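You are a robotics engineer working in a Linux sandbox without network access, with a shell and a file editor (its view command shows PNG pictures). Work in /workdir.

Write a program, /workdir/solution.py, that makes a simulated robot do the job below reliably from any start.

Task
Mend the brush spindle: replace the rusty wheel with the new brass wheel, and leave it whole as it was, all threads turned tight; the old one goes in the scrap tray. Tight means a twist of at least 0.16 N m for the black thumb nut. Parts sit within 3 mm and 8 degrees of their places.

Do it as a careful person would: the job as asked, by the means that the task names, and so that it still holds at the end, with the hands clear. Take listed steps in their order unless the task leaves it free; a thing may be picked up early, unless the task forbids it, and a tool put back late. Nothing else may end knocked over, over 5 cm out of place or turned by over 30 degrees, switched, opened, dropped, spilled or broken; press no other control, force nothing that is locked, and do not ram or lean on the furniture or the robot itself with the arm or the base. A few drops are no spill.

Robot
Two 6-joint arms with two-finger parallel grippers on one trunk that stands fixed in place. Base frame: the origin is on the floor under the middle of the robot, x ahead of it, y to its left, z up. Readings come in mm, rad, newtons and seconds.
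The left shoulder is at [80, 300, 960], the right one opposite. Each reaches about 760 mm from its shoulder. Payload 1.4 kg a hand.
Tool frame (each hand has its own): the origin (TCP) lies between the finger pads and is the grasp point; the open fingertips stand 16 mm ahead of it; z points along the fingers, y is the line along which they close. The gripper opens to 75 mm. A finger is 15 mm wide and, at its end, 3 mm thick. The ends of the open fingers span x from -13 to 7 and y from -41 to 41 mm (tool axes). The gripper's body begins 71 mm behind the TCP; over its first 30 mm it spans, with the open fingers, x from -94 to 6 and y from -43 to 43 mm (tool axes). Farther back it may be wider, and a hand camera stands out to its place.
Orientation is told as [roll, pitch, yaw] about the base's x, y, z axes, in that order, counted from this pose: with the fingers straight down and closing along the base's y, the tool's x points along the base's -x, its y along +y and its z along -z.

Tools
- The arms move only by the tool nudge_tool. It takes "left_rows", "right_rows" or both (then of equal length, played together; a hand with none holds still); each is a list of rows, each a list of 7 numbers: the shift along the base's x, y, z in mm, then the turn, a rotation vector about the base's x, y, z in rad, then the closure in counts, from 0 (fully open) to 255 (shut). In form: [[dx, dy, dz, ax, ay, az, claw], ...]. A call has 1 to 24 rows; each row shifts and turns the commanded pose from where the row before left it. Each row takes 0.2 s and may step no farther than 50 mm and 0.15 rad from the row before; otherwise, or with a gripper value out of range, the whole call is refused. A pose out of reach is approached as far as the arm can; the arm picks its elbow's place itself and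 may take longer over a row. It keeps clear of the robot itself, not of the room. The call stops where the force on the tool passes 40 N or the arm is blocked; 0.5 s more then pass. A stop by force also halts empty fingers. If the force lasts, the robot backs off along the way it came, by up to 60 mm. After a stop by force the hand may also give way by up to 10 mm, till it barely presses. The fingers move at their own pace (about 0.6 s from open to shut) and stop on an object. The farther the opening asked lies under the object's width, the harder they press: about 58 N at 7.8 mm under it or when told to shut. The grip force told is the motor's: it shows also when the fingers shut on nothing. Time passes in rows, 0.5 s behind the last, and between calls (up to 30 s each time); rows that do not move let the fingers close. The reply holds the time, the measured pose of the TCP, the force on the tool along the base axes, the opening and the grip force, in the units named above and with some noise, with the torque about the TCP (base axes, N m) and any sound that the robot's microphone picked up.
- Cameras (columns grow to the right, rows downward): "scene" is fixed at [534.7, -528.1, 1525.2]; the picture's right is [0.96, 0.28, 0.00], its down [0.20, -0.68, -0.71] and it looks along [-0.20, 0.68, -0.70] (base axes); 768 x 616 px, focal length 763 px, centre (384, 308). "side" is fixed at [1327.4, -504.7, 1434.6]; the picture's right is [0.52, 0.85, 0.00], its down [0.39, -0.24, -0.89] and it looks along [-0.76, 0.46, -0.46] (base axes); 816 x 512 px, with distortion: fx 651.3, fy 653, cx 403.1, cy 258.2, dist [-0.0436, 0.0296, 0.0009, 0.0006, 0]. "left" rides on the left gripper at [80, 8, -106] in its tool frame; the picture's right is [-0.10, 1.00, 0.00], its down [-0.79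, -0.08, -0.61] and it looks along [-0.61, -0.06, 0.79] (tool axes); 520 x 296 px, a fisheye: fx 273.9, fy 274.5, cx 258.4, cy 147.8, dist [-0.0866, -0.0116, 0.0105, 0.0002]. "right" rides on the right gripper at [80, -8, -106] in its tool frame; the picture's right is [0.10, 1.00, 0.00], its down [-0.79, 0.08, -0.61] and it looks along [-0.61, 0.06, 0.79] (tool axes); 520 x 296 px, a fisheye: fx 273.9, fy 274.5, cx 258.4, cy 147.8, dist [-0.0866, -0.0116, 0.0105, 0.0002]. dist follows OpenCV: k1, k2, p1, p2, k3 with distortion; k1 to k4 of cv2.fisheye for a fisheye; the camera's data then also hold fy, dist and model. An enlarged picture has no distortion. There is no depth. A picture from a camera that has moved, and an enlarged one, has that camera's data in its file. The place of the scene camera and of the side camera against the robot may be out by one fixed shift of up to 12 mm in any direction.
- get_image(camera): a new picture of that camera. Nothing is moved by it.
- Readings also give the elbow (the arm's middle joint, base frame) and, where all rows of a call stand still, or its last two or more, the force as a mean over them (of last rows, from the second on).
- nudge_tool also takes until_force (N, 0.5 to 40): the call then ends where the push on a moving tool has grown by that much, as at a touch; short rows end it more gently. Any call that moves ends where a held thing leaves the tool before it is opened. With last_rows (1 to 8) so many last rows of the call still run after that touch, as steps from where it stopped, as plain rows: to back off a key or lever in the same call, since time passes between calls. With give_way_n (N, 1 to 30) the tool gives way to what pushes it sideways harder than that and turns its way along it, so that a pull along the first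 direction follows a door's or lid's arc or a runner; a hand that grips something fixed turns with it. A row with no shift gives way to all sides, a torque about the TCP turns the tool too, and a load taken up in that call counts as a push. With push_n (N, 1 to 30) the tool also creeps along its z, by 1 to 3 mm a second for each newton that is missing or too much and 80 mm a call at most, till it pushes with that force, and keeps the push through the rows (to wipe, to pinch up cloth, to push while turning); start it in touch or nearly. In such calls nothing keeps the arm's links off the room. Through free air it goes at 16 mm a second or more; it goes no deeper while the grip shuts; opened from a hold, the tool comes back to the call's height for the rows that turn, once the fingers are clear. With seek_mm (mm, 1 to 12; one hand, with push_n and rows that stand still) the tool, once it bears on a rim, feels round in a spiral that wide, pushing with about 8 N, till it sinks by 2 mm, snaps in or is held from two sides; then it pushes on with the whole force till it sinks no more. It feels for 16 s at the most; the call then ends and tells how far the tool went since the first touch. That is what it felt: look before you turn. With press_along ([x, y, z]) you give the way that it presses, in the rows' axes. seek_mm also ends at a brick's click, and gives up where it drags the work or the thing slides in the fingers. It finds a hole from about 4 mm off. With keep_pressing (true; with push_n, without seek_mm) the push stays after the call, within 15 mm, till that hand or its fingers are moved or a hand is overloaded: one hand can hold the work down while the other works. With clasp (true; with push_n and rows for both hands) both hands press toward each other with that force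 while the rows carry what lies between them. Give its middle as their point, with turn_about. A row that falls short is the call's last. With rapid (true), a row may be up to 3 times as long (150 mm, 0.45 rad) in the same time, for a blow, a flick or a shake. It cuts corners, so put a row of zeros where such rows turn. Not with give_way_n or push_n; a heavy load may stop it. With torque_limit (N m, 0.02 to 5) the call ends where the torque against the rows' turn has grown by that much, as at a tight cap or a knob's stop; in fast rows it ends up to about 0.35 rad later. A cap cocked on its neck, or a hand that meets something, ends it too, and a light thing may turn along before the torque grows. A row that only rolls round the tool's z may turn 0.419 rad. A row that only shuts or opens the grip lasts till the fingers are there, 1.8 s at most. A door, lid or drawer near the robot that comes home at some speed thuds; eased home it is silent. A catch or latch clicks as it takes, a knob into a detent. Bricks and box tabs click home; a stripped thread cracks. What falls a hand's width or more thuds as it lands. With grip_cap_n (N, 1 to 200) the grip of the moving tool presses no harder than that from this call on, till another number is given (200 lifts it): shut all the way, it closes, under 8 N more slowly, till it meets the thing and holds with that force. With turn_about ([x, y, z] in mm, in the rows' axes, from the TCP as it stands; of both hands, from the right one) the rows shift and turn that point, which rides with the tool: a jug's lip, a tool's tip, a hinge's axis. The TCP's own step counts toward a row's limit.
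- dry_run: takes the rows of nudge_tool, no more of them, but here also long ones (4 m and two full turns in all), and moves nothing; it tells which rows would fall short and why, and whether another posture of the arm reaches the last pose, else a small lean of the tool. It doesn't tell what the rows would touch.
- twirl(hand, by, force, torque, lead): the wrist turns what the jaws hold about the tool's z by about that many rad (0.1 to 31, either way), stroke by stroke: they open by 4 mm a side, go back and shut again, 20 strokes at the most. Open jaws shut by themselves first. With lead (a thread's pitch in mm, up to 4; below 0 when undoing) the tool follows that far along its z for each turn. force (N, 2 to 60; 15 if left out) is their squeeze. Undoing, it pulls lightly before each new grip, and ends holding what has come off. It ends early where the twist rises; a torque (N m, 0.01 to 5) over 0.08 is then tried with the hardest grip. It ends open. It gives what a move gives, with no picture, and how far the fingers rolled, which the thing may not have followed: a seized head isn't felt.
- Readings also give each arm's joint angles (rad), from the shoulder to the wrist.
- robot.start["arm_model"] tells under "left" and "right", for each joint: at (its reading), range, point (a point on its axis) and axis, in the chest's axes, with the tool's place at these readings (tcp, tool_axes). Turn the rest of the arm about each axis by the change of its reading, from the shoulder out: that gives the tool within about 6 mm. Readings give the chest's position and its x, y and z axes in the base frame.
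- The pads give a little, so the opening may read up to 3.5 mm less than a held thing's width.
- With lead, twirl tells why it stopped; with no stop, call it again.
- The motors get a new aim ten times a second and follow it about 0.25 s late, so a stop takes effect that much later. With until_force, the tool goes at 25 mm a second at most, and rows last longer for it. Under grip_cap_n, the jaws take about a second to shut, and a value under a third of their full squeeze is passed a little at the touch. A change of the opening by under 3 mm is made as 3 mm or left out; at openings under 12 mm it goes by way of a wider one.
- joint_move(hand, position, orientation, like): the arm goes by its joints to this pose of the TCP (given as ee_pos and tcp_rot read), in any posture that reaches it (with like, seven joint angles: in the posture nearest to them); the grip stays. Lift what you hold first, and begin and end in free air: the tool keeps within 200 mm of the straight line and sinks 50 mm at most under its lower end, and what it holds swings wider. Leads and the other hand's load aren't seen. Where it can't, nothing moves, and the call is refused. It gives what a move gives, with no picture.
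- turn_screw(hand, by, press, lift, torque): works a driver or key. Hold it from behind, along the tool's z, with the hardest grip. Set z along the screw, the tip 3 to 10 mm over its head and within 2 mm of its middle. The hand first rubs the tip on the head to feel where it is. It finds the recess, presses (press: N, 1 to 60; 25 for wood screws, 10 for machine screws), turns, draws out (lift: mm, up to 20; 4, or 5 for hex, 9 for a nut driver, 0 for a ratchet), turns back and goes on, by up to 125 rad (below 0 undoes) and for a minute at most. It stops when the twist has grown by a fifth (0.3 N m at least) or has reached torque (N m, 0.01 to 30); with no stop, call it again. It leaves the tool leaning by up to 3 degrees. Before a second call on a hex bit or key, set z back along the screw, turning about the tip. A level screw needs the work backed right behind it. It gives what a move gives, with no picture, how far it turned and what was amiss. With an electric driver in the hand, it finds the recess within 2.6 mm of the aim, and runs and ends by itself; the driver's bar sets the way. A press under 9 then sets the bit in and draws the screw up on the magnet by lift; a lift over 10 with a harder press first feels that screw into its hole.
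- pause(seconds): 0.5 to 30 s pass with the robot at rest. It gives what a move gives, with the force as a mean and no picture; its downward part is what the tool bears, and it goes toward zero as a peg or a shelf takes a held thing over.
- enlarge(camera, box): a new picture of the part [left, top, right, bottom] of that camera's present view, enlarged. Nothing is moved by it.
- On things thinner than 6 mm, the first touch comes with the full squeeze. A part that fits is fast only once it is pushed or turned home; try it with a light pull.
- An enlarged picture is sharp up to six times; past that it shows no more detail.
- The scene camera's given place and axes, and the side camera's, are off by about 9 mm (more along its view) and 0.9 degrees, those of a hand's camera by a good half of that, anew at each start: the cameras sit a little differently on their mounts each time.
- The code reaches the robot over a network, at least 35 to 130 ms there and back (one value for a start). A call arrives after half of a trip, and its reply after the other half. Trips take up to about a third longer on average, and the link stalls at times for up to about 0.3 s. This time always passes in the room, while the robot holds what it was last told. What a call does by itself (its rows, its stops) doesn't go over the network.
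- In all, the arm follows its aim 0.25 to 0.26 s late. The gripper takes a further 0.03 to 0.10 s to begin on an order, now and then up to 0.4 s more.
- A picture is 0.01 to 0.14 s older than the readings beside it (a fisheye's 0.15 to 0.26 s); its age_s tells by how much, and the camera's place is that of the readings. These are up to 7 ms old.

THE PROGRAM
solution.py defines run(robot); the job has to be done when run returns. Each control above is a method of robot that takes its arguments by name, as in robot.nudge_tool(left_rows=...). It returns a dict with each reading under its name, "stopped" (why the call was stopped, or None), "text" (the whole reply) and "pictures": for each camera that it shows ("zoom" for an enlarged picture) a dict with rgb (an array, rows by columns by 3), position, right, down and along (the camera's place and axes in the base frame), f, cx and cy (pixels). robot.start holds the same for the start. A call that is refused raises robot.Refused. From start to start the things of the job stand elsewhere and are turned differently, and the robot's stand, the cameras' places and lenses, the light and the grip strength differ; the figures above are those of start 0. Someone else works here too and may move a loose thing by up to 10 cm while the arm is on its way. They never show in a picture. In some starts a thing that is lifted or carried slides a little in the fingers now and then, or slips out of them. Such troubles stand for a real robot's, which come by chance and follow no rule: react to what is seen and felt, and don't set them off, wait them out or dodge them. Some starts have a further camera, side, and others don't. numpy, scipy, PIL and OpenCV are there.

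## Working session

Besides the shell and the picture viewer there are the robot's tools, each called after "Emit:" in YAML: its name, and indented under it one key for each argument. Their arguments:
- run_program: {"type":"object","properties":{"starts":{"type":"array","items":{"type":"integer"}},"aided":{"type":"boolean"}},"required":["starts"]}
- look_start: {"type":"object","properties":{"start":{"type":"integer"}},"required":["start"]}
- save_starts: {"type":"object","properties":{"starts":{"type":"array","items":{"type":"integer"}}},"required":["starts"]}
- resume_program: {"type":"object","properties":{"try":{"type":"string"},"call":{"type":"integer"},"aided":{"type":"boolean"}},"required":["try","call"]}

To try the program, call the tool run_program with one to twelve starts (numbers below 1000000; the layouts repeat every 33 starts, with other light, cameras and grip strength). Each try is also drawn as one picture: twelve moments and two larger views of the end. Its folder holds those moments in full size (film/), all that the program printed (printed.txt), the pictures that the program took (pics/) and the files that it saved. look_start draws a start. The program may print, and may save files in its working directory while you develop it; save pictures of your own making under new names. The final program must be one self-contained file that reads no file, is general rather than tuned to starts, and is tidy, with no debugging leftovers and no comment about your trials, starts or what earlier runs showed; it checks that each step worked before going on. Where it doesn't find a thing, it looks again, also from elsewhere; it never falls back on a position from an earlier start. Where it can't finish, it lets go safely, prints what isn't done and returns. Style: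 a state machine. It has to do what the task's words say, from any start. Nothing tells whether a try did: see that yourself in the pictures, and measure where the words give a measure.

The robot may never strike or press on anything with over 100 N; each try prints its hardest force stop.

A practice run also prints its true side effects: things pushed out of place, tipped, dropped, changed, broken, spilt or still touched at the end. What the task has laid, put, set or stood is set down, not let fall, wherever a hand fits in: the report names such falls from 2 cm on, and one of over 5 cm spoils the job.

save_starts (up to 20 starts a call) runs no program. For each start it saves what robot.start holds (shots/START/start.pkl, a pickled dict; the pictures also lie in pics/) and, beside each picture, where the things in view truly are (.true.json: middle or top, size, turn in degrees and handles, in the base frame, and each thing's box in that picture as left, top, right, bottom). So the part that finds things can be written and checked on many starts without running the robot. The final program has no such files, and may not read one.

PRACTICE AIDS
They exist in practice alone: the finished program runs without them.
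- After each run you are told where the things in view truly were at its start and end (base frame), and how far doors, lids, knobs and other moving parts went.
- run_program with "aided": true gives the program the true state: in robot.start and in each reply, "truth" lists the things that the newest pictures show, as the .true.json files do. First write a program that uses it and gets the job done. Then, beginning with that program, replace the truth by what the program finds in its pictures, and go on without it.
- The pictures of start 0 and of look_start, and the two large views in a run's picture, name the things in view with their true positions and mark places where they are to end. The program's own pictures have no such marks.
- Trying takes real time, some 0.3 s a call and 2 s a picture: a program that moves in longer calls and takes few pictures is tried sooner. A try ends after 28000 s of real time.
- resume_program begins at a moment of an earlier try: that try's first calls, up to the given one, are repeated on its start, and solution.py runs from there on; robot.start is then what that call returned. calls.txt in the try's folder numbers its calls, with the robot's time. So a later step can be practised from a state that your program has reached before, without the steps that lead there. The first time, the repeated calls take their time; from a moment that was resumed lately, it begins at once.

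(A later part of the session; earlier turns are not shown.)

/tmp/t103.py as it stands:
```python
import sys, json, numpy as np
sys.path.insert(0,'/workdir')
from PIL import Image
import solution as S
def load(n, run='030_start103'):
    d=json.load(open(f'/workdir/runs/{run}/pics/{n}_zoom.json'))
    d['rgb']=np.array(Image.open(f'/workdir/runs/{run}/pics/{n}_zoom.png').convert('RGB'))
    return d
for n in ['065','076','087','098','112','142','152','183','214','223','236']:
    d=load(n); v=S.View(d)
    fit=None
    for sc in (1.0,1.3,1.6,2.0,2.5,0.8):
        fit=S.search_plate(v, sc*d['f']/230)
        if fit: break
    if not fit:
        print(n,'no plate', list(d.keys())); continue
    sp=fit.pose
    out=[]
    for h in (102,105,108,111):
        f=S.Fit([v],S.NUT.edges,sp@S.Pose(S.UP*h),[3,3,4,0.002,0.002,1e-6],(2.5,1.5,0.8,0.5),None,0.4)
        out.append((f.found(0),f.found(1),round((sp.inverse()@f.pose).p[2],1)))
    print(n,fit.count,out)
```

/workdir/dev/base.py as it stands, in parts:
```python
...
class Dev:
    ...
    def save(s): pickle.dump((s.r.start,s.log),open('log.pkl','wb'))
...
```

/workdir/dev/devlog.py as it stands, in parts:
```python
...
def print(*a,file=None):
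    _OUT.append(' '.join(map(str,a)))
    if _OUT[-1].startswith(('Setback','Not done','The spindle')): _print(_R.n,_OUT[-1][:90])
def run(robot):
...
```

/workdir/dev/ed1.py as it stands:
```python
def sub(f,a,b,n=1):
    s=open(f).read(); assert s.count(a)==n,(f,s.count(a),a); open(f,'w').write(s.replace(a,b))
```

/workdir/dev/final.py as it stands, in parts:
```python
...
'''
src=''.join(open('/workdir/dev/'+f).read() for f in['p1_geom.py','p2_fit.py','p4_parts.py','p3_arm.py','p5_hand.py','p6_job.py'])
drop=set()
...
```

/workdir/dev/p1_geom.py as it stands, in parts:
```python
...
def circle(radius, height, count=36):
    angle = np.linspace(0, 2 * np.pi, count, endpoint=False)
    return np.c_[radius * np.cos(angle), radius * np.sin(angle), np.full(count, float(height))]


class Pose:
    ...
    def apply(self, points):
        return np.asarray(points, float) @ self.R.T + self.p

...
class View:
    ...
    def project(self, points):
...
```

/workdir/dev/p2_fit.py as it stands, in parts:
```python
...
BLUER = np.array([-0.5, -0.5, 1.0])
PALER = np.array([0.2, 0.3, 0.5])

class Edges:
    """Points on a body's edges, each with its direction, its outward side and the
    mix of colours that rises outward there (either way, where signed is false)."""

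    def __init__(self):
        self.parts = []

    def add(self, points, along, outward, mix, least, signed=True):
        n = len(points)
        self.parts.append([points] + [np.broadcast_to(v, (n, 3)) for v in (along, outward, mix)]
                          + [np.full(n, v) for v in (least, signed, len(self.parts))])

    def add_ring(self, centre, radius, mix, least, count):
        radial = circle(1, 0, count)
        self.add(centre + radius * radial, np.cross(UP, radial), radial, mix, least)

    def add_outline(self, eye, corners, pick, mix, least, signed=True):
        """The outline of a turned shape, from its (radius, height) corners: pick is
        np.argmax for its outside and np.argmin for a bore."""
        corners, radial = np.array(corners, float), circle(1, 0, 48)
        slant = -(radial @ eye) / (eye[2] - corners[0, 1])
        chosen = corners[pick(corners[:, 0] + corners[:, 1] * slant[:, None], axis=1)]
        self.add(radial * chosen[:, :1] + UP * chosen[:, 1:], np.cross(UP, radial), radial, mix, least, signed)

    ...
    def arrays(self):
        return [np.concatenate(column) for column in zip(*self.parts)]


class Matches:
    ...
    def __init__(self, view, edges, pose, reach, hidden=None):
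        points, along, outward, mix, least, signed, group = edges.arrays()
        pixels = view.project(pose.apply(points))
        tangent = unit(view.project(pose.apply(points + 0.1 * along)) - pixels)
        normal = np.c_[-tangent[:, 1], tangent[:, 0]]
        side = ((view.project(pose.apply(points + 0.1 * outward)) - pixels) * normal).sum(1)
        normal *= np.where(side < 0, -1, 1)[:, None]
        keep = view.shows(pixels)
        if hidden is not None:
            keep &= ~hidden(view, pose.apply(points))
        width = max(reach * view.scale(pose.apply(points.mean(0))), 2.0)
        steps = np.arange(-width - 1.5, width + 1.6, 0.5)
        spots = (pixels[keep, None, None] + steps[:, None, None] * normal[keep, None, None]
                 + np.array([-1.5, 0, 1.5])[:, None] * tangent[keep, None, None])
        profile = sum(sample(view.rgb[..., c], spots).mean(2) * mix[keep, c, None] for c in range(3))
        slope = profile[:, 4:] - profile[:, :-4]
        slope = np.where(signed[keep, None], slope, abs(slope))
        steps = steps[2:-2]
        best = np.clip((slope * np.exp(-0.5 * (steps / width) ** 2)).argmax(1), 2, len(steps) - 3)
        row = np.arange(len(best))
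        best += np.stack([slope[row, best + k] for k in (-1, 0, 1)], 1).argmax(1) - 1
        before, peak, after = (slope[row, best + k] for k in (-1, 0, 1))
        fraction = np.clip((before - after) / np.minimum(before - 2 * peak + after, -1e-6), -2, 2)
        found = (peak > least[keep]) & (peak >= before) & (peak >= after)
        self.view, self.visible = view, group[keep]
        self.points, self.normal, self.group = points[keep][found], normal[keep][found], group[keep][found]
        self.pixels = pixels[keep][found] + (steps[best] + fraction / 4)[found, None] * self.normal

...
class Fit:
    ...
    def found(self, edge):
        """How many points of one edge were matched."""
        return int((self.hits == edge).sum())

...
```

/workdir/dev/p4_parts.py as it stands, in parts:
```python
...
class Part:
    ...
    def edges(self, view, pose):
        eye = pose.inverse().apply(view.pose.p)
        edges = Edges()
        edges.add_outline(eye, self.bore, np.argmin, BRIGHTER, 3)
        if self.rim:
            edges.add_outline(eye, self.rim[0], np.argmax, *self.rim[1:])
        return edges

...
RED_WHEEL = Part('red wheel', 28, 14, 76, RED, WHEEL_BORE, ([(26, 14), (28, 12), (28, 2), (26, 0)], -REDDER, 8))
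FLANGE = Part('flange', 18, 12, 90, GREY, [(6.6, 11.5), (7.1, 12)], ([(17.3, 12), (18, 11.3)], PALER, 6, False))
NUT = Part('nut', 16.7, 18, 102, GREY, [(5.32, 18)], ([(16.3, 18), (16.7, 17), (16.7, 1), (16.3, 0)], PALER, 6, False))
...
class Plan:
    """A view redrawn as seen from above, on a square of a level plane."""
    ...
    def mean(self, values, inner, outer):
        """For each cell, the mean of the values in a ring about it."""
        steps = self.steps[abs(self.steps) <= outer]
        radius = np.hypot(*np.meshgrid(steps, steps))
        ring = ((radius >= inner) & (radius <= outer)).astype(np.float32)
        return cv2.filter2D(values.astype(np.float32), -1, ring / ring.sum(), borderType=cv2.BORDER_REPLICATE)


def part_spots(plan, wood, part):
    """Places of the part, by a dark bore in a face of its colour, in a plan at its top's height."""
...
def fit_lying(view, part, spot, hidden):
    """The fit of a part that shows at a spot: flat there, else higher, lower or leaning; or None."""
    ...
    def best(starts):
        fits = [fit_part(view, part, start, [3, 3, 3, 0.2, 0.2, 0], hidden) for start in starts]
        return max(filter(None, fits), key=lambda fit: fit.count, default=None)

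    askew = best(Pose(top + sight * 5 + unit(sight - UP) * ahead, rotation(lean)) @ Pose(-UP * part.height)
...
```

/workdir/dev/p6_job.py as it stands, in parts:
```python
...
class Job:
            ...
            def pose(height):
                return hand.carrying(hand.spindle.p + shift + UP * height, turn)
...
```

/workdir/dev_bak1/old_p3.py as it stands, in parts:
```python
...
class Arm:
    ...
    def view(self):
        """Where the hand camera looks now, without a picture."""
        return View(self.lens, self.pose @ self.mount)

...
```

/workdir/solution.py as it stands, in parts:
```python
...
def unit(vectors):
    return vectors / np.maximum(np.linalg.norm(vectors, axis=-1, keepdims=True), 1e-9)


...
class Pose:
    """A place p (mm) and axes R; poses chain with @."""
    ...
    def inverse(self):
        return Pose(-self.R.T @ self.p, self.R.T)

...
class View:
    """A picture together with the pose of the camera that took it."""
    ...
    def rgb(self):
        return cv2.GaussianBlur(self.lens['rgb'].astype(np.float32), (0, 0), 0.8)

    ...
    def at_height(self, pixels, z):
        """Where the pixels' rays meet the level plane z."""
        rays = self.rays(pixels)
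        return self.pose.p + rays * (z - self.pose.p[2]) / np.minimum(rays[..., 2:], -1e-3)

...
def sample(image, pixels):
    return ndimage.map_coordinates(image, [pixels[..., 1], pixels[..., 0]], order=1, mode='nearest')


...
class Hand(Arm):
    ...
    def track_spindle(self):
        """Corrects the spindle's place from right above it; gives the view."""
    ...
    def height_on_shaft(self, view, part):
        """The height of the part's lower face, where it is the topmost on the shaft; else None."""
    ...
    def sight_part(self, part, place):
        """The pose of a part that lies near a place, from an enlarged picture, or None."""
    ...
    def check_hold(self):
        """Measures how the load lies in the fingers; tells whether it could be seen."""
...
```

```bash
cd /workdir/dev; cp ../solution.py /workdir/dev/sol_030.py; mkdir -p ../dev_bak2; cp p*.py final.py build.py devlog.py ../dev_bak2/
python3 - <<'E'
from ed1 import sub
sub('p2_fit.py',"PALER = np.array([0.2, 0.3, 0.5])","ANY_CHANGE = np.zeros(3)")
sub('p2_fit.py',"mix of colours that rises outward there (either way, where signed is false).","mix of colours that rises outward there (ANY_CHANGE, where the light decides which).")
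sub('p2_fit.py',"def add(self, points, along, outward, mix, least, signed=True):","def add(self, points, along, outward, mix, least):")
sub('p2_fit.py',"for v in (least, signed, len(self.parts))]","for v in (least, len(self.parts))]")
sub('p2_fit.py',"def add_outline(self, eye, corners, pick, mix, least, signed=True):","def add_outline(self, eye, corners, pick, mix, least):")
sub('p2_fit.py',"radial, mix, least, signed)","radial, mix, least)")
sub('p2_fit.py',"mix, least, signed, group = edges.arrays()","mix, least, group = edges.arrays()")
sub('p2_fit.py',"""        profile = sum(sample(view.rgb[..., c], spots).mean(2) * mix[keep, c, None] for c in range(3))
        slope = profile[:, 4:] - profile[:, :-4]
        slope = np.where(signed[keep, None], slope, abs(slope))
""","""        colours = np.stack([sample(view.rgb[..., c], spots).mean(2) for c in range(3)], -1)
        change, mix = colours[:, 4:] - colours[:, :-4], mix[keep, None]
        slope = np.where(mix.any(-1), (change * mix).sum(-1), np.sqrt((change ** 2).mean(-1)))
""")
sub('p4_parts.py',"PALER, 6, False)","ANY_CHANGE, 6)",2)
E
python3 final.py; cp ../solution.py sol_new.py; cp sol_030.py ../solution.py
cat > reg1.py <<'E'
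import sys,pickle,glob,numpy as np,importlib
sys.path.insert(0,'/workdir/dev')
import sol_030 as A, sol_new as B
from multiprocessing import Pool
def hand_of(S,x):
    tool=S.Pose(*x['tool'])
    class H(S.Hand): pose=tool
    h=object.__new__(H); h.opening=x['opening']; h.spindle=S.Pose(*x['spindle']); h.wood=x['wood']; h.mount=tool.inverse()@S.Pose(*x['cam'])
    h.held=next((p for p in(S.RUSTY_WHEEL,S.BRASS_WHEEL,S.RED_WHEEL,S.FLANGE,S.NUT) if p.name==x['held']),None); h.hold=x['hold'] and S.Pose(*x['hold']); h.bench=h.spindle.p[2]; h.places={}
    return h
def one(run):
    st,log,D,snap=pickle.load(open(run,'rb')); out=[]
    for i,l in enumerate(log):
        if l[0]!='enlarge' or len(l)<6 or not l[5] or not l[5].get('spindle') or l[5]['wood'] is None: continue
        x=l[5]; by=x['by']; res=[]; kind=None
        for S in (A,B):
            h=hand_of(S,x); v=S.View(l[4]['zoom'],S.Pose(*x['cam'])); h.look=lambda *a,**k:v
            if 'track_spindle' in by and not h.held:
                kind='shaft'
                try: h.track_spindle()
                except S.Setback: kind=None; break
                r=h.height_on_shaft(v,S.NUT); res.append(None if r is None else np.array([r]))
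            elif 'check_hold' in by and h.held in (S.NUT,S.FLANGE):
                kind='hold '+h.held.name
                try: ok=h.check_hold()
                except S.Setback: kind=None; break
                res.append(np.r_[h.hold.p,10*h.hold.R[:,2]] if ok else None)
            elif 'sight_part' in by:
                kind='lying'; c=v.at_height(v.size/2,h.bench+9)*[1,1,0]+S.UP*h.bench; rr=[]
                for p in (S.NUT,S.FLANGE):
                    r=h.sight_part(p,c); rr.append(np.full(6,-999.) if r is None else np.r_[r.p,10*r.R[:,2]])
                res.append(np.concatenate(rr))
        if kind: out.append((run.split('/')[-2],i+1,l[1],kind,res))
    return out
if __name__=='__main__':
    runs=sorted(glob.glob('/workdir/runs/01[678]_*/log.pkl'))+sorted(glob.glob('/workdir/runs/02*/log.pkl'))
    with Pool(4) as p: R=sum(p.map(one,runs,1),[])
    pickle.dump(R,open('/tmp/reg1.pkl','wb'))
E
nproc; time OMP_NUM_THREADS=1 OPENBLAS_NUM_THREADS=1 python3 reg1.py
sed -i 's/^import solution as S/import sol_new as S/; s#/workdir.)#/workdir/dev'"'"')#' /tmp/t103.py; head -4 /tmp/t103.py; python3 /tmp/t103.py | sed 's/np.float64//g'
```

```text
2
Still running in the background as job /tmp/bash_jobs.1000/40b1887c2866 (pid 8512).
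```

```bash
cat /tmp/bash_jobs.1000/40b1887c2866/stdout /tmp/bash_jobs.1000/40b1887c2866/stderr; cd /workdir/dev; python3 - <<'E'
import pickle,numpy as np,collections
np.set_printoptions(precision=1,suppress=True,linewidth=190)
R=pickle.load(open('/tmp/reg1.pkl','rb')); C=collections.Counter(); D=collections.defaultdict(list)
for run,n,tag,kind,(a,b) in R:
    if kind=='lying':
        for k,nm in((0,'nut'),(6,'flange')):
            aa,bb=a[k:k+6],b[k:k+6]; fa,fb=aa[0]>-900,bb[0]>-900
            C[kind,nm,fa,fb]+=1
            if fa and fb: D[kind,nm].append(abs(aa-bb).max())
            if fa!=fb or abs(aa-bb).max()>1: print(run,n,tag,kind,nm,aa,bb)
    else:
        C[kind,tag if kind=='shaft' else '',a is not None,b is not None]+=1
        if a is not None and b is not None: D[kind].append(abs(a-b).max())
        if (a is None)!=(b is None) or (a is not None and abs(a-b).max()>1): print(run,n,tag,kind,a,b)
for k in sorted(C): print(k,C[k])
for k in D: print(k,np.percentile(D[k],[50,90,99,100]).round(2).tolist())
E
```

```text
2
import sys, json, numpy as np
sys.path.insert(0,'/workdir/dev')
from PIL import Image
import sol_new as S
065 95 [(48, 24, (102.7)), (48, 26, (102.8)), (2, 21, (106.6)), (11, 13, (110.7))]
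076 96 [(48, 26, (103.3)), (48, 23, (103.5)), (1, 17, (107.3)), (11, 12, (110.7))]
087 96 [(48, 28, (104.0)), (48, 27, (104.2)), (3, 20, (107.6)), (10, 13, (111.7))]
098 96 [(48, 25, (104.7)), (48, 26, (105.0)), (2, 22, (107.7)), (10, 9, (111.8))]
112 95 [(0, 16, (101.1)), (48, 23, (105.6)), (2, 21, (108.4)), (1, 21, (110.0))]
142 95 [(0, 14, (101.0)), (48, 21, (106.1)), (48, 20, (106.4)), (1, 18, (110.4))]
152 95 [(0, 15, (101.2)), (48, 23, (106.9)), (48, 24, (107.1)), (2, 21, (110.7))]
183 94 [(0, 18, (100.6)), (48, 25, (107.7)), (48, 23, (107.9)), (2, 19, (110.8))]
214 95 [(0, 20, (101.2)), (3, 5, (106.4)), (48, 22, (108.4)), (48, 21, (108.7))]
223 94 [(0, 18, (101.4)), (2, 4, (105.4)), (48, 24, (109.3)), (48, 24, (109.5))]
236 94 [(0, 13, (101.3)), (48, 26, (108.8)), (48, 27, (109.1)), (48, 26, (109.3))]

real	10m16.382s
user	18m54.346s
sys	0m11.395s
017_start15 445 fetch lying nut [-999. -999. -999. -999. -999. -999.] [371.6 505.7 758.8   3.2   3.6   8.8]
020_start20 179 recover lying nut [-999. -999. -999. -999. -999. -999.] [690.4  78.3 759.1   3.6  -3.1   8.8]
022_start20 113 recover lying nut [524.4 101.3 750.7  -0.4   0.3  10. ] [527.9  99.9 746.5  -0.8   0.3  10. ]
026_start20 23 fetch lying nut [605.1  91.9 756.3  -0.7  -0.1  10. ] [-999. -999. -999. -999. -999. -999.]
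026_start20 43 fetch lying nut [603.4  91.4 751.8   0.2   0.   10. ] [604.5  90.3 752.   -0.4   0.4  10. ]
026_start20 60 fetch lying nut [-999. -999. -999. -999. -999. -999.] [605.3  90.8 757.   -0.7   0.5  10. ]
026_start20 81 fetch lying nut [593.9  91.9 755.6   0.6   0.3  10. ] [-999. -999. -999. -999. -999. -999.]
027_start20 297 recover lying flange [-999. -999. -999. -999. -999. -999.] [522.7  -6.  743.7   0.   -0.   10. ]
027_start20 322 fetch lying flange [524.7 -10.7 743.7  -0.    0.   10. ] [-999. -999. -999. -999. -999. -999.]
027_start20 343 fetch lying nut [508.9   2.8 753.6  -0.9   0.7   9.9] [-999. -999. -999. -999. -999. -999.]
027_start20 354 fetch lying nut [-999. -999. -999. -999. -999. -999.] [504.2   5.6 756.8  -0.4   0.6  10. ]
027_start20 800 fetch lying nut [495.5 367.4 755.7   1.4   2.3   9.6] [499.9 370.4 751.9   1.1   1.    9.9]
('hold flange', '', True, True) 117
('hold nut', '', True, True) 121
('lying', 'flange', np.False_, np.False_) 755
('lying', 'flange', np.False_, np.True_) 1
('lying', 'flange', np.True_, np.False_) 1
('lying', 'flange', np.True_, np.True_) 77
('lying', 'nut', np.False_, np.False_) 733
('lying', 'nut', np.False_, np.True_) 4
('lying', 'nut', np.True_, np.False_) 3
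('lying', 'nut', np.True_, np.True_) 94
('shaft', 'finish', True, True) 28
('shaft', 'mount', False, False) 84
('shaft', 'recover', False, False) 39
('shaft', 'recover', True, True) 1
('shaft', 'take_off', False, False) 92
('shaft', 'tighten', True, True) 281
('shaft', 'unscrew', True, True) 332
shaft [0.01, 0.07, 0.16, 0.35]
hold nut [0.0, 0.02, 0.19, 0.27]
hold flange [0.0, 0.01, 0.26, 0.35]
('lying', 'nut') [0.01, 0.04, 4.17, 4.39]
('lying', 'flange') [0.0, 0.02, 0.18, 0.26]
```

```bash
cd /workdir/dev; python3 - <<'E'
import pickle,numpy as np
from PIL import Image, ImageDraw
cases=[('017_start15',445),('020_start20',179),('022_start20',113),('026_start20',23),('026_start20',60),('027_start20',297),('027_start20',322),('027_start20',354)]
im=Image.new('RGB',(1280,560))
for k,(r,n) in enumerate(cases):
    st,log,D,snap=pickle.load(open(f'/workdir/runs/{r}/log.pkl','rb')); l=log[n-1]
    print(r,n,l[5]['by'][-4:],[(a.split()[0],t['centre'],t['tilt']) for a,t in l[5]['truth'].items() if 'nut' in a or 'flange' in a])
    a=Image.fromarray(l[4]['zoom']['rgb']); a.thumbnail((320,280)); im.paste(a,(k%4*320,k//4*280)); ImageDraw.Draw(im).text((k%4*320+4,k//4*280+4),f'{r} {n}',fill=(255,255,0))
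im.save('/tmp/c.png')
E
```

```text
017_start15 445 ['pick', 'sight_part', 'look', 'enlarged'] [('silver', [492.0, 371.0, 755.0], 0), ('black', [383.0, 283.0, 758.0], 0)]
020_start20 179 ['spot_part', 'sight_part', 'look', 'enlarged'] [('silver', [516.0, 156.0, 845.0], 0), ('black', [289.0, 451.0, 756.0], 90)]
022_start20 113 ['spot_part', 'sight_part', 'look', 'enlarged'] [('silver', [516.0, 156.0, 845.0], 0), ('black', [530.0, 103.0, 770.0], 0)]
026_start20 23 ['pick', 'sight_part', 'look', 'enlarged'] [('silver', [489.0, 303.0, 755.0], 0), ('black', [414.0, 263.0, 758.0], 0)]
026_start20 60 ['pick', 'sight_part', 'look', 'enlarged'] [('silver', [489.0, 303.0, 755.0], 0), ('black', [414.0, 263.0, 758.0], 0)]
027_start20 297 ['spot_part', 'sight_part', 'look', 'enlarged'] [('silver', [489.0, 303.0, 755.0], 0), ('black', [414.0, 263.0, 758.0], 0)]
027_start20 322 ['pick', 'sight_part', 'look', 'enlarged'] [('silver', [489.0, 303.0, 755.0], 0), ('black', [414.0, 263.0, 758.0], 0)]
027_start20 354 ['pick', 'sight_part', 'look', 'enlarged'] [('silver', [489.0, 303.0, 755.0], 0), ('black', [414.0, 263.0, 758.0], 0)]
```

View /tmp/c.png

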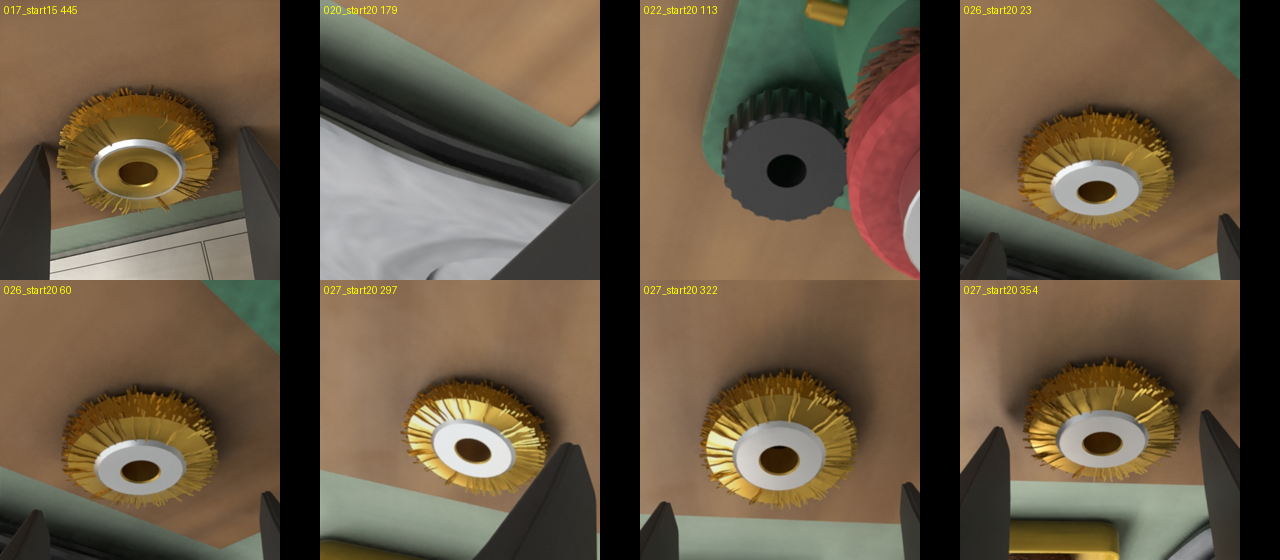

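```bash
cd /workdir/dev; cat > /tmp/fp.py <<'E'
import sys,pickle,numpy as np,cv2
sys.path.insert(0,'/workdir/dev')
from reg1 import *
from PIL import Image
st,log,D,snap=pickle.load(open('/workdir/runs/020_start20/log.pkl','rb')); l=log[178]; x=l[5]
S=B; h=hand_of(S,x); v=S.View(l[4]['zoom'],S.Pose(*x['cam'])); h.look=lambda *a,**k:v
c=v.at_height(v.size/2,h.bench+9)*[1,1,0]+S.UP*h.bench
plan=S.Plan(v,c+S.UP*18,46.7,1,h.covered); im=l[4]['zoom']['rgb'].copy()
for spot in S.part_spots(plan,h.wood,S.NUT)[:2]:
    f=S.fit_lying(v,S.NUT,spot,h.behind_fingers)
    print(spot,f and (f.found(0),f.found(1),f.share,f.pose.p,f.pose.lean), h.bench)
    if f:
        for p in f.matches[0].pixels: cv2.circle(im,tuple(int(a) for a in p),2,(255,0,0),-1)
        for p in v.project(f.pose.apply(f.matches[0].points)): cv2.circle(im,tuple(int(a) for a in p),1,(255,255,0),-1)
Image.fromarray(im).save('/tmp/fp.png')
E
python3 /tmp/fp.py
```

```text
[738.88943398 108.0743264  743.68399925] None 743.683999250055
[705.88943398  68.0743264  743.68399925] (40, 12, 0.5591397849462365, array([690.40214865,  78.32462812, 759.14283564]), np.float64(0.4936032922155345)) 743.683999250055
```

View /tmp/fp.png

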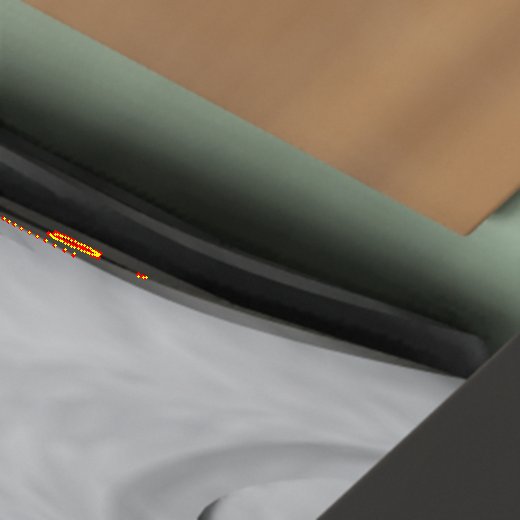

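```bash
cd /workdir/dev; python3 - <<'E'
from ed1 import sub
sub('p4_parts.py',"""        return max(filter(None, fits), key=lambda fit: fit.count, default=None)
""","""        facing = [fit for fit in fits if fit and fit.pose.R[:, 2] @ unit(sight) > 0.3]
        return max(facing, key=lambda fit: fit.count, default=None)
""")
E
python3 final.py; cp ../solution.py sol_new.py; python3 /tmp/fp.py; diff sol_030.py ../solution.py | grep -c '^[<>]'; python3 -m pyflakes ../solution.py 2>&1 | head; awk 'length>125' ../solution.py | wc -l
```

```text
[738.88943398 108.0743264  743.68399925] None 743.683999250055
[705.88943398  68.0743264  743.68399925] None 743.683999250055
27
python3.13: No module named pyflakes
0
```

Emit:
run_program:
  starts: [112,113,114,115,116,117,118,119,120,121,122,123]

```text
start 112: the program ran to its end; ended at 954 s after 843 calls; force stops 0; side effects: none; picture: runs/031_start112/film.png
truly, at the start (base frame, mm): brass wheel middle [410.0, 291.0, 756.0], turned 2.0 degrees; red scouring wheel middle [516.0, 156.0, 832.0], turned -45.0 degrees; silver clamp flange middle [516.0, 156.0, 845.0], turned -45.0 degrees; black thumb nut middle [516.0, 156.0, 860.0], turned -45.0 degrees; rusty wheel middle [516.0, 156.0, 818.0], turned -45.0 degrees; scrap tray top [625.0, -144.0, 744.0], turned -52.0 degrees; dark hardboard middle [435.0, 202.0, 744.0], turned -45.0 degrees; green brush spindle middle [516.0, 156.0, 804.0], turned -45.0 degrees; brush spindle leaflet middle [592.0, 466.0, 873.0], turned -42.0 degrees
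truly, at the end (base frame, mm): brass wheel middle [516.0, 155.0, 818.0], turned -15.0 degrees; red scouring wheel middle [516.0, 155.0, 832.0], turned -45.0 degrees; silver clamp flange middle [516.0, 155.0, 845.0], turned -47.0 degrees; black thumb nut middle [516.0, 155.0, 860.0], turned 70.0 degrees; rusty wheel middle [620.0, -146.0, 751.0], turned -84.0 degrees; scrap tray top [625.0, -144.0, 744.0], turned -52.0 degrees; teal t-shirt middle [233.0, 605.0, 779.0], its own corners (two of the hem, then the upper outer ends) [[282.0, 595.0, 745.0], [228.0, 596.0, 745.0], [172.0, 706.0, 745.0], [238.0, 652.0, 745.0]], the middle of its top edge [226.0, 643.0, 802.0], 16% lying open; white wash basket middle [219.0, 608.0, 777.0], turned -45.0 degrees; funnel middle [509.0, -580.0, 872.0], turned -5.0 degrees; brush spindle leaflet middle [592.0, 466.0, 873.0], turned -42.0 degrees; dark hardboard middle [435.0, 202.0, 744.0], turned -45.0 degrees
The spindle is mended and the rusty wheel lies in the scrap tray.

start 113: the program ran to its end; ended at 960 s after 876 calls; force stops 0; side effects: none; picture: runs/031_start113/film.png
truly, at the start (base frame, mm): brass wheel middle [416.0, 353.0, 756.0], turned 132.0 degrees; red scouring wheel middle [516.0, 226.0, 832.0], turned -45.0 degrees; silver clamp flange middle [516.0, 226.0, 845.0], turned -45.0 degrees; black thumb nut middle [516.0, 226.0, 860.0], turned -45.0 degrees; rusty wheel middle [516.0, 226.0, 818.0], turned -45.0 degrees; scrap tray top [637.0, -88.0, 744.0], turned -35.0 degrees; funnel middle [509.0, -509.0, 872.0], turned -5.0 degrees; dark hardboard middle [435.0, 272.0, 744.0], turned -45.0 degrees; green brush spindle middle [516.0, 226.0, 804.0], turned -45.0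 degrees; scrap tray middle [637.0, -88.0, 751.0], turned -35.0 degrees; waste jar middle [686.0, -573.0, 884.0], turned -55.0 degrees; lid middle [686.0, -573.0, 954.0], turned -55.0 degrees; teal t-shirt middle [233.0, 676.0, 779.0], its own corners (two of the hem, then the upper outer ends) [[282.0, 665.0, 745.0], [228.0, 667.0, 745.0], [172.0, 777.0, 745.0], [238.0, 723.0, 745.0]], the middle of its top edge [226.0, 713.0, 802.0], 16% lying open
truly, at the end (base frame, mm): brass wheel middle [517.0, 227.0, 818.0], turned 113.0 degrees; red scouring wheel middle [518.0, 227.0, 832.0], turned -47.0 degrees; silver clamp flange middle [517.0, 227.0, 845.0], turned -41.0 degrees; black thumb nut middle [517.0, 227.0, 860.0], turned -113.0 degrees; rusty wheel middle [633.0, -93.0, 751.0], turned -86.0 degrees; scrap tray top [637.0, -88.0, 744.0], turned -35.0 degrees; teal t-shirt middle [233.0, 676.0, 779.0], its own corners (two of the hem, then the upper outer ends) [[282.0, 665.0, 745.0], [228.0, 667.0, 745.0], [172.0, 777.0, 745.0], [238.0, 723.0, 745.0]], the middle of its top edge [226.0, 713.0, 802.0], 16% lying open; white wash basket middle [219.0, 679.0, 777.0], turned -45.0 degrees; funnel middle [509.0, -509.0, 872.0], turned -5.0 degrees; dark hardboard middle [435.0, 272.0, 744.0], turned -45.0 degrees
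The spindle is mended and the rusty wheel lies in the scrap tray.

start 114: the program ran to its end; ended at 955 s after 882 calls; force stops 0; side effects: none; picture: runs/031_start114/film.png
truly, at the start (base frame, mm): brass wheel middle [401.0, 405.0, 756.0], turned 85.0 degrees; red scouring wheel middle [516.0, 226.0, 832.0], turned -45.0 degrees; silver clamp flange middle [516.0, 226.0, 845.0], turned -45.0 degrees; black thumb nut middle [516.0, 226.0, 860.0], turned -45.0 degrees; rusty wheel middle [516.0, 226.0, 818.0], turned -45.0 degrees; scrap tray top [625.0, -85.0, 744.0], turned -37.0 degrees; dark hardboard middle [435.0, 272.0, 744.0], turned -45.0 degrees; green brush spindle middle [516.0, 226.0, 804.0], turned -45.0 degrees; brush spindle leaflet middle [583.0, 543.0, 873.0], turned -42.0 degrees; teal t-shirt middle [233.0, 676.0, 779.0], its own corners (two of the hem, then the upper outer ends) [[282.0, 665.0, 745.0], [228.0, 667.0, 745.0], [172.0, 777.0, 745.0], [238.0, 723.0, 745.0]], the middle of its top edge [226.0, 713.0, 802.0], 16% lying open; scrap tray middle [625.0, -85.0, 751.0], turned -37.0 degrees
truly, at the end (base frame, mm): brass wheel middle [517.0, 226.0, 818.0], turned 61.0 degrees; red scouring wheel middle [517.0, 226.0, 832.0], turned -53.0 degrees; silver clamp flange middle [517.0, 226.0, 845.0], turned -40.0 degrees; black thumb nut middle [517.0, 226.0, 860.0], turned 70.0 degrees; rusty wheel middle [623.0, -87.0, 751.0], turned -88.0 degrees; scrap tray top [625.0, -85.0, 744.0], turned -37.0 degrees; teal t-shirt middle [233.0, 676.0, 779.0], its own corners (two of the hem, then the upper outer ends) [[282.0, 665.0, 745.0], [228.0, 667.0, 745.0], [172.0, 777.0, 745.0], [238.0, 723.0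, 745.0]], the middle of its top edge [226.0, 713.0, 802.0], 16% lying open; white wash basket middle [219.0, 679.0, 777.0], turned -45.0 degrees; funnel middle [509.0, -509.0, 872.0], turned -5.0 degrees; dark hardboard middle [435.0, 272.0, 744.0], turned -45.0 degrees; brush spindle leaflet middle [583.0, 543.0, 873.0], turned -42.0 degrees
The spindle is mended and the rusty wheel lies in the scrap tray.

start 115: the program ran to its end; ended at 997 s after 841 calls; force stops 0; side effects: none; picture: runs/031_start115/film.png
truly, at the start (base frame, mm): brass wheel middle [390.0, 297.0, 756.0], turned -130.0 degrees; red scouring wheel middle [481.0, 120.0, 832.0], turned -45.0 degrees; silver clamp flange middle [481.0, 120.0, 845.0], turned -45.0 degrees; black thumb nut middle [481.0, 120.0, 860.0], turned -45.0 degrees; rusty wheel middle [481.0, 120.0, 818.0], turned -45.0 degrees; scrap tray top [580.0, -169.0, 744.0], turned -51.0 degrees; dark hardboard middle [400.0, 166.0, 744.0], turned -45.0 degrees; green brush spindle middle [481.0, 120.0, 804.0], turned -45.0 degrees; brush spindle leaflet middle [549.0, 415.0, 873.0], turned -44.0 degrees; scrap tray middle [580.0, -169.0, 751.0], turned -51.0 degrees; teal t-shirt middle [198.0, 570.0, 779.0], its own corners (two of the hem, then the upper outer ends) [[246.0, 559.0, 745.0], [192.0, 561.0, 745.0], [137.0, 670.0, 745.0], [202.0, 617.0, 745.0]], the middle of its top edge [190.0, 607.0, 802.0], 16% lying open; white wash basket middle [184.0, 573.0, 777.0], turned -45.0 degrees
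truly, at the end (base frame, mm): brass wheel middle [481.0, 120.0, 818.0], turned -158.0 degrees; red scouring wheel middle [481.0, 121.0, 832.0], turned -49.0 degrees; silver clamp flange middle [481.0, 121.0, 845.0], turned -156.0 degrees; black thumb nut middle [481.0, 120.0, 860.0], turned 81.0 degrees; rusty wheel middle [578.0, -175.0, 751.0], turned -99.0 degrees; scrap tray top [580.0, -169.0, 744.0], turned -51.0 degrees; teal t-shirt middle [198.0, 570.0, 779.0], its own corners (two of the hem, then the upper outer ends) [[246.0, 559.0, 745.0], [192.0, 561.0, 745.0], [137.0, 670.0, 745.0], [202.0, 617.0, 745.0]], the middle of its top edge [190.0, 607.0, 802.0], 16% lying open; white wash basket middle [184.0, 573.0, 777.0], turned -45.0 degrees; brush spindle leaflet middle [549.0, 415.0, 873.0], turned -44.0 degrees; funnel middle [474.0, -615.0, 872.0], turned -5.0 degrees; scrap tray middle [580.0, -169.0, 751.0], turned -51.0 degrees
The spindle is mended and the rusty wheel lies in the scrap tray.

start 116: the program ran to its end; ended at 950 s after 860 calls; force stops 0; side effects: none; picture: runs/031_start116/film.png
truly, at the start (base frame, mm): brass wheel middle [438.0, 327.0, 756.0], turned 58.0 degrees; red scouring wheel middle [516.0, 156.0, 832.0], turned -45.0 degrees; silver clamp flange middle [516.0, 156.0, 845.0], turned -45.0 degrees; black thumb nut middle [516.0, 156.0, 860.0], turned -45.0 degrees; rusty wheel middle [516.0, 156.0, 818.0], turned -45.0 degrees; scrap tray top [605.0, -145.0, 744.0], turned -45.0 degrees; dark hardboard middle [435.0, 202.0, 744.0], turned -45.0 degrees; green brush spindle middle [516.0, 156.0, 804.0], turned -45.0 degrees; scrap tray middle [605.0, -145.0, 751.0], turned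 -45.0 degrees
truly, at the end (base frame, mm): brass wheel middle [517.0, 155.0, 818.0], turned 36.0 degrees; red scouring wheel middle [516.0, 155.0, 832.0], turned -45.0 degrees; silver clamp flange middle [516.0, 155.0, 845.0], turned -31.0 degrees; black thumb nut middle [516.0, 155.0, 860.0], turned 85.0 degrees; rusty wheel middle [603.0, -149.0, 751.0], turned -87.0 degrees; scrap tray top [605.0, -145.0, 744.0], turned -45.0 degrees; teal t-shirt middle [233.0, 605.0, 779.0], its own corners (two of the hem, then the upper outer ends) [[282.0, 595.0, 745.0], [228.0, 596.0, 745.0], [172.0, 706.0, 745.0], [238.0, 652.0, 745.0]], the middle of its top edge [226.0, 643.0, 802.0], 16% lying open; white wash basket middle [219.0, 608.0, 777.0], turned -45.0 degrees; funnel middle [509.0, -580.0, 872.0], turned -5.0 degrees; dark hardboard middle [435.0, 201.0, 744.0], turned -45.0 degrees; scrap tray middle [605.0, -145.0, 751.0], turned -45.0 degrees
Setback: the left arm stopped short: stopped in row 7 (left hand): the held thing left the tool; the commanded pose is now the measured one
The spindle is mended and the rusty wheel lies in the scrap tray.

start 117: the program ran to its end; ended at 1027 s after 887 calls; force stops 0; side effects: none; picture: runs/031_start117/film.png
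truly, at the start (base frame, mm): brass wheel middle [398.0, 285.0, 756.0], turned 66.0 degrees; red scouring wheel middle [516.0, 156.0, 832.0], turned -45.0 degrees; silver clamp flange middle [516.0, 156.0, 845.0], turned -45.0 degrees; black thumb nut middle [516.0, 156.0, 860.0], turned -45.0 degrees; rusty wheel middle [516.0, 156.0, 818.0], turned -45.0 degrees; scrap tray top [633.0, -153.0, 744.0], turned -54.0 degrees; dark hardboard middle [435.0, 202.0, 744.0], turned -45.0 degrees; green brush spindle middle [516.0, 156.0, 804.0], turned -45.0 degrees; brush spindle leaflet middle [664.0, 422.0, 873.0], turned -42.0 degrees; teal t-shirt middle [233.0, 605.0, 779.0], its own corners (two of the hem, then the upper outer ends) [[282.0, 595.0, 745.0], [228.0, 596.0, 745.0], [172.0, 706.0, 745.0], [238.0, 652.0, 745.0]], the middle of its top edge [226.0, 643.0, 802.0], 16% lying open; white wash basket middle [219.0, 608.0, 777.0], turned -45.0 degrees
truly, at the end (base frame, mm): brass wheel middle [518.0, 156.0, 818.0], turned 52.0 degrees; red scouring wheel middle [517.0, 156.0, 832.0], turned -45.0 degrees; silver clamp flange middle [517.0, 156.0, 845.0], turned -45.0 degrees; black thumb nut middle [518.0, 156.0, 860.0], turned 78.0 degrees; rusty wheel middle [627.0, -155.0, 751.0], turned -85.0 degrees; scrap tray top [633.0, -153.0, 744.0], turned -54.0 degrees; teal t-shirt middle [233.0, 605.0, 779.0], its own corners (two of the hem, then the upper outer ends) [[282.0, 595.0, 745.0], [228.0, 596.0, 745.0], [172.0, 706.0, 745.0], [238.0, 652.0, 745.0]], the middle of its top edge [226.0, 643.0, 802.0], 16% lying open; white wash basket middle [219.0, 608.0, 777.0], turned -45.0 degrees; funnel middle [509.0, -580.0, 872.0], turned -5.0 degrees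; dark hardboard middle [435.0, 201.0, 744.0], turned -45.0 degrees
The spindle is mended and the rusty wheel lies in the scrap tray.

start 118: the program ran to its end; ended at 1071 s after 947 calls; force stops 0; side effects: none; picture: runs/031_start118/film.png
truly, at the start (base frame, mm): brass wheel middle [308.0, 242.0, 756.0], turned 158.0 degrees; red scouring wheel middle [516.0, 156.0, 832.0], turned -45.0 degrees; silver clamp flange middle [516.0, 156.0, 845.0], turned -45.0 degrees; black thumb nut middle [516.0, 156.0, 860.0], turned -45.0 degrees; rusty wheel middle [516.0, 156.0, 818.0], turned -45.0 degrees; scrap tray top [616.0, -136.0, 744.0], turned -40.0 degrees; dark hardboard middle [435.0, 202.0, 744.0], turned -45.0 degrees; green brush spindle middle [516.0, 156.0, 804.0], turned -45.0 degrees; brush spindle leaflet middle [666.0, 460.0, 873.0], turned -39.0 degrees; teal t-shirt middle [233.0, 605.0, 779.0], its own corners (two of the hem, then the upper outer ends) [[282.0, 595.0, 745.0], [228.0, 596.0, 745.0], [172.0, 706.0, 745.0], [238.0, 652.0, 745.0]], the middle of its top edge [226.0, 643.0, 802.0], 16% lying open; white wash basket middle [219.0, 608.0, 777.0], turned -45.0 degrees; scrap tray middle [616.0, -136.0, 751.0], turned -40.0 degrees
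truly, at the end (base frame, mm): brass wheel middle [517.0, 155.0, 818.0], turned 153.0 degrees; red scouring wheel middle [517.0, 155.0, 832.0], turned -47.0 degrees; silver clamp flange middle [517.0, 155.0, 845.0], turned -46.0 degrees; black thumb nut middle [517.0, 155.0, 860.0], turned 76.0 degrees; rusty wheel middle [611.0, -142.0, 751.0], turned -86.0 degrees; scrap tray top [616.0, -136.0, 744.0], turned -40.0 degrees; teal t-shirt middle [233.0, 605.0, 779.0], its own corners (two of the hem, then the upper outer ends) [[282.0, 595.0, 745.0], [228.0, 596.0, 745.0], [172.0, 706.0, 745.0], [238.0, 652.0, 745.0]], the middle of its top edge [226.0, 643.0, 802.0], 16% lying open; white wash basket middle [219.0, 608.0, 777.0], turned -45.0 degrees; funnel middle [509.0, -580.0, 872.0], turned -5.0 degrees; dark hardboard middle [435.0, 201.0, 744.0], turned -45.0 degrees
Setback: the left arm stopped short: stopped in row 6 (left hand): the held thing left the tool; the commanded pose is now the measured one
The spindle is mended and the rusty wheel lies in the scrap tray.

start 119: the program ran to its end; ended at 1013 s after 895 calls; force stops 0; side effects: none; picture: runs/031_start119/film.png
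truly, at the start (base frame, mm): brass wheel middle [303.0, 240.0, 756.0], turned -40.0 degrees; red scouring wheel middle [516.0, 156.0, 832.0], turned -45.0 degrees; silver clamp flange middle [516.0, 156.0, 845.0], turned -45.0 degrees; black thumb nut middle [516.0, 156.0, 860.0], turned -45.0 degrees; rusty wheel middle [516.0, 156.0, 818.0], turned -45.0 degrees; scrap tray top [634.0, -145.0, 744.0], turned -45.0 degrees; dark hardboard middle [435.0, 202.0, 744.0], turned -45.0 degrees; green brush spindle middle [516.0, 156.0, 804.0], turned -45.0 degrees
truly, at the end (base frame, mm): brass wheel middle [516.0, 156.0, 818.0], turned -46.0 degrees; red scouring wheel middle [516.0, 156.0, 832.0], turned -46.0 degrees; silver clamp flange middle [517.0, 155.0, 845.0], turned -42.0 degrees; black thumb nut middle [517.0, 156.0, 860.0], turned 89.0 degrees; rusty wheel middle [630.0, -150.0, 751.0], turned -95.0 degrees; scrap tray top [634.0, -145.0, 744.0], turned -45.0 degrees; teal t-shirt middle [233.0, 605.0, 779.0], its own corners (two of the hem, then the upper outer ends) [[282.0, 595.0, 745.0], [228.0, 596.0, 745.0], [172.0, 706.0, 745.0], [238.0, 652.0, 745.0]], the middle of its top edge [226.0, 643.0, 802.0], 16% lying open; white wash basket middle [219.0, 608.0, 777.0], turned -45.0 degrees; funnel middle [509.0, -580.0, 872.0], turned -5.0 degrees; dark hardboard middle [435.0, 202.0, 744.0], turned -45.0 degrees
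The spindle is mended and the rusty wheel lies in the scrap tray.

start 120: the program ran to its end; ended at 999 s after 835 calls; force stops 0; side effects: none; picture: runs/031_start120/film.png
truly, at the start (base frame, mm): brass wheel middle [370.0, 243.0, 756.0], turned 62.0 degrees; red scouring wheel middle [481.0, 191.0, 832.0], turned -45.0 degrees; silver clamp flange middle [481.0, 191.0, 845.0], turned -45.0 degrees; black thumb nut middle [481.0, 191.0, 860.0], turned -45.0 degrees; rusty wheel middle [481.0, 191.0, 818.0], turned -45.0 degrees; scrap tray top [591.0, -117.0, 744.0], turned -39.0 degrees; dark hardboard middle [399.0, 237.0, 744.0], turned -45.0 degrees; green brush spindle middle [481.0, 191.0, 804.0], turned -45.0 degrees; scrap tray middle [591.0, -117.0, 751.0], turned -39.0 degrees; brush spindle leaflet middle [616.0, 481.0, 873.0], turned -44.0 degrees; teal t-shirt middle [198.0, 641.0, 779.0], its own corners (two of the hem, then the upper outer ends) [[246.0, 630.0, 745.0], [192.0, 632.0, 745.0], [136.0, 741.0, 745.0], [202.0, 688.0, 745.0]], the middle of its top edge [190.0, 678.0, 802.0], 16% lying open
truly, at the end (base frame, mm): brass wheel middle [481.0, 191.0, 818.0], turned 57.0 degrees; red scouring wheel middle [481.0, 191.0, 832.0], turned -45.0 degrees; silver clamp flange middle [481.0, 191.0, 845.0], turned -46.0 degrees; black thumb nut middle [481.0, 191.0, 860.0], turned 82.0 degrees; rusty wheel middle [588.0, -122.0, 751.0], turned -88.0 degrees; scrap tray top [591.0, -117.0, 744.0], turned -39.0 degrees; teal t-shirt middle [198.0, 641.0, 779.0], its own corners (two of the hem, then the upper outer ends) [[246.0, 630.0, 745.0], [192.0, 632.0, 745.0], [136.0, 741.0, 745.0], [202.0,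 688.0, 745.0]], the middle of its top edge [190.0, 678.0, 802.0], 16% lying open; white wash basket middle [184.0, 644.0, 777.0], turned -45.0 degrees; funnel middle [474.0, -544.0, 872.0], turned -5.0 degrees; dark hardboard middle [400.0, 237.0, 744.0], turned -45.0 degrees; scrap tray middle [591.0, -117.0, 751.0], turned -39.0 degrees; brush spindle leaflet middle [616.0, 481.0, 873.0], turned -44.0 degrees
The spindle is mended and the rusty wheel lies in the scrap tray.

start 121: the program ran to its end; ended at 1042 s after 985 calls; force stops 0; side effects: none; picture: runs/031_start121/film.png
truly, at the start (base frame, mm): brass wheel middle [446.0, 381.0, 756.0], turned 74.0 degrees; red scouring wheel middle [552.0, 262.0, 832.0], turned -45.0 degrees; silver clamp flange middle [552.0, 262.0, 845.0], turned -45.0 degrees; black thumb nut middle [552.0, 262.0, 860.0], turned -45.0 degrees; rusty wheel middle [552.0, 262.0, 818.0], turned -45.0 degrees; scrap tray top [681.0, -58.0, 744.0], turned -39.0 degrees; dark hardboard middle [470.0, 308.0, 744.0], turned -45.0 degrees; green brush spindle middle [552.0, 262.0, 804.0], turned -45.0 degrees
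truly, at the end (base frame, mm): brass wheel middle [552.0, 262.0, 818.0], turned 56.0 degrees; red scouring wheel middle [552.0, 262.0, 832.0], turned -49.0 degrees; silver clamp flange middle [552.0, 261.0, 845.0], turned -50.0 degrees; black thumb nut middle [552.0, 262.0, 860.0], turned 78.0 degrees; rusty wheel middle [675.0, -62.0, 751.0], turned -84.0 degrees; scrap tray top [681.0, -58.0, 744.0], turned -39.0 degrees; teal t-shirt middle [269.0, 711.0, 779.0], its own corners (two of the hem, then the upper outer ends) [[317.0, 701.0, 745.0], [263.0, 702.0, 745.0], [207.0, 812.0, 745.0], [273.0, 758.0, 745.0]], the middle of its top edge [261.0, 749.0, 802.0], 16% lying open; white wash basket middle [255.0, 714.0, 777.0], turned -45.0 degrees; funnel middle [544.0, -474.0, 872.0], turned -5.0 degrees; dark hardboard middle [470.0, 308.0, 744.0], turned -45.0 degrees
Setback: the left arm stopped short: stopped in row 5 (left hand): the held thing left the tool; the commanded pose is now the measured one
The spindle is mended and the rusty wheel lies in the scrap tray.

start 122: the program ran to its end; ended at 1023 s after 948 calls; force stops 0; side effects: none; picture: runs/031_start122/film.png
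truly, at the start (base frame, mm): brass wheel middle [368.0, 190.0, 756.0], turned -76.0 degrees; red scouring wheel middle [516.0, 156.0, 832.0], turned -45.0 degrees; silver clamp flange middle [516.0, 156.0, 845.0], turned -45.0 degrees; black thumb nut middle [516.0, 156.0, 860.0], turned -45.0 degrees; rusty wheel middle [516.0, 156.0, 818.0], turned -45.0 degrees; scrap tray top [593.0, -138.0, 744.0], turned -47.0 degrees; dark hardboard middle [435.0, 202.0, 744.0], turned -45.0 degrees; green brush spindle middle [516.0, 156.0, 804.0], turned -45.0 degrees; scrap tray middle [593.0, -138.0, 751.0], turned -47.0 degrees; brush spindle leaflet middle [676.0, 406.0, 873.0], turned -40.0 degrees; teal t-shirt middle [233.0, 605.0, 779.0], its own corners (two of the hem, then the upper outer ends) [[281.0, 595.0, 745.0], [227.0, 596.0, 745.0], [172.0, 706.0, 745.0], [237.0, 652.0, 745.0]], the middle of its top edge [225.0, 643.0, 802.0], 16% lying open
truly, at the end (base frame, mm): brass wheel middle [518.0, 156.0, 818.0], turned -74.0 degrees; red scouring wheel middle [518.0, 156.0, 832.0], turned -44.0 degrees; silver clamp flange middle [518.0, 156.0, 845.0], turned -44.0 degrees; black thumb nut middle [518.0, 156.0, 860.0], turned 85.0 degrees; rusty wheel middle [588.0, -140.0, 751.0], turned -82.0 degrees; scrap tray top [593.0, -138.0, 744.0], turned -47.0 degrees; teal t-shirt middle [233.0, 605.0, 779.0], its own corners (two of the hem, then the upper outer ends) [[281.0, 595.0, 745.0], [227.0, 596.0, 745.0], [172.0, 706.0, 745.0], [237.0, 652.0, 745.0]], the middle of its top edge [225.0, 643.0, 802.0], 16% lying open; white wash basket middle [219.0, 608.0, 777.0], turned -45.0 degrees; funnel middle [509.0, -580.0, 872.0], turned -5.0 degrees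; dark hardboard middle [435.0, 202.0, 744.0], turned -45.0 degrees; scrap tray middle [593.0, -138.0, 751.0], turned -47.0 degrees
The spindle is mended and the rusty wheel lies in the scrap tray.

start 123: the program ran to its end; ended at 948 s after 816 calls; force stops 0; side effects: none; picture: runs/031_start123/film.png
truly, at the start (base frame, mm): brass wheel middle [231.0, 243.0, 756.0], turned -50.0 degrees; red scouring wheel middle [375.0, 156.0, 832.0], turned -45.0 degrees; silver clamp flange middle [375.0, 156.0, 845.0], turned -45.0 degrees; black thumb nut middle [375.0, 156.0, 860.0], turned -45.0 degrees; rusty wheel middle [375.0, 156.0, 818.0], turned -45.0 degrees; scrap tray top [480.0, -151.0, 744.0], turned -52.0 degrees; green brush spindle middle [375.0, 156.0, 804.0], turned -45.0 degrees; dark hardboard middle [293.0, 202.0, 744.0], turned -45.0 degrees; brush spindle leaflet middle [544.0, 392.0, 873.0], turned -38.0 degrees; scrap tray middle [480.0, -151.0, 751.0], turned -52.0 degrees; folded grey t-shirt middle [650.0, -5.0, 771.0], turned -44.0 degrees
truly, at the end (base frame, mm): brass wheel middle [375.0, 156.0, 818.0], turned -12.0 degrees; red scouring wheel middle [375.0, 156.0, 832.0], turned -23.0 degrees; silver clamp flange middle [375.0, 156.0, 845.0], turned -44.0 degrees; black thumb nut middle [375.0, 156.0, 860.0], turned 81.0 degrees; rusty wheel middle [477.0, -155.0, 751.0], turned -88.0 degrees; scrap tray top [480.0, -151.0, 744.0], turned -52.0 degrees; teal t-shirt middle [92.0, 605.0, 779.0], its own corners (two of the hem, then the upper outer ends) [[140.0, 595.0, 745.0], [86.0, 596.0, 745.0], [30.0, 706.0, 745.0], [96.0, 652.0, 745.0]], the middle of its top edge [84.0, 643.0, 802.0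], 16% lying open; white wash basket middle [78.0, 608.0, 777.0], turned -45.0 degrees; funnel middle [368.0, -580.0, 872.0], turned -5.0 degrees; scrap tray middle [480.0, -151.0, 751.0], turned -52.0 degrees; dark hardboard middle [294.0, 202.0, 744.0], turned -45.0 degrees; brush spindle leaflet middle [544.0, 392.0, 873.0], turned -38.0 degrees; green brush spindle middle [375.0, 156.0, 804.0], turned -45.0 degrees; lid middle [544.0, -643.0, 954.0], turned -55.0 degrees
The spindle is mended and the rusty wheel lies in the scrap tray.
```

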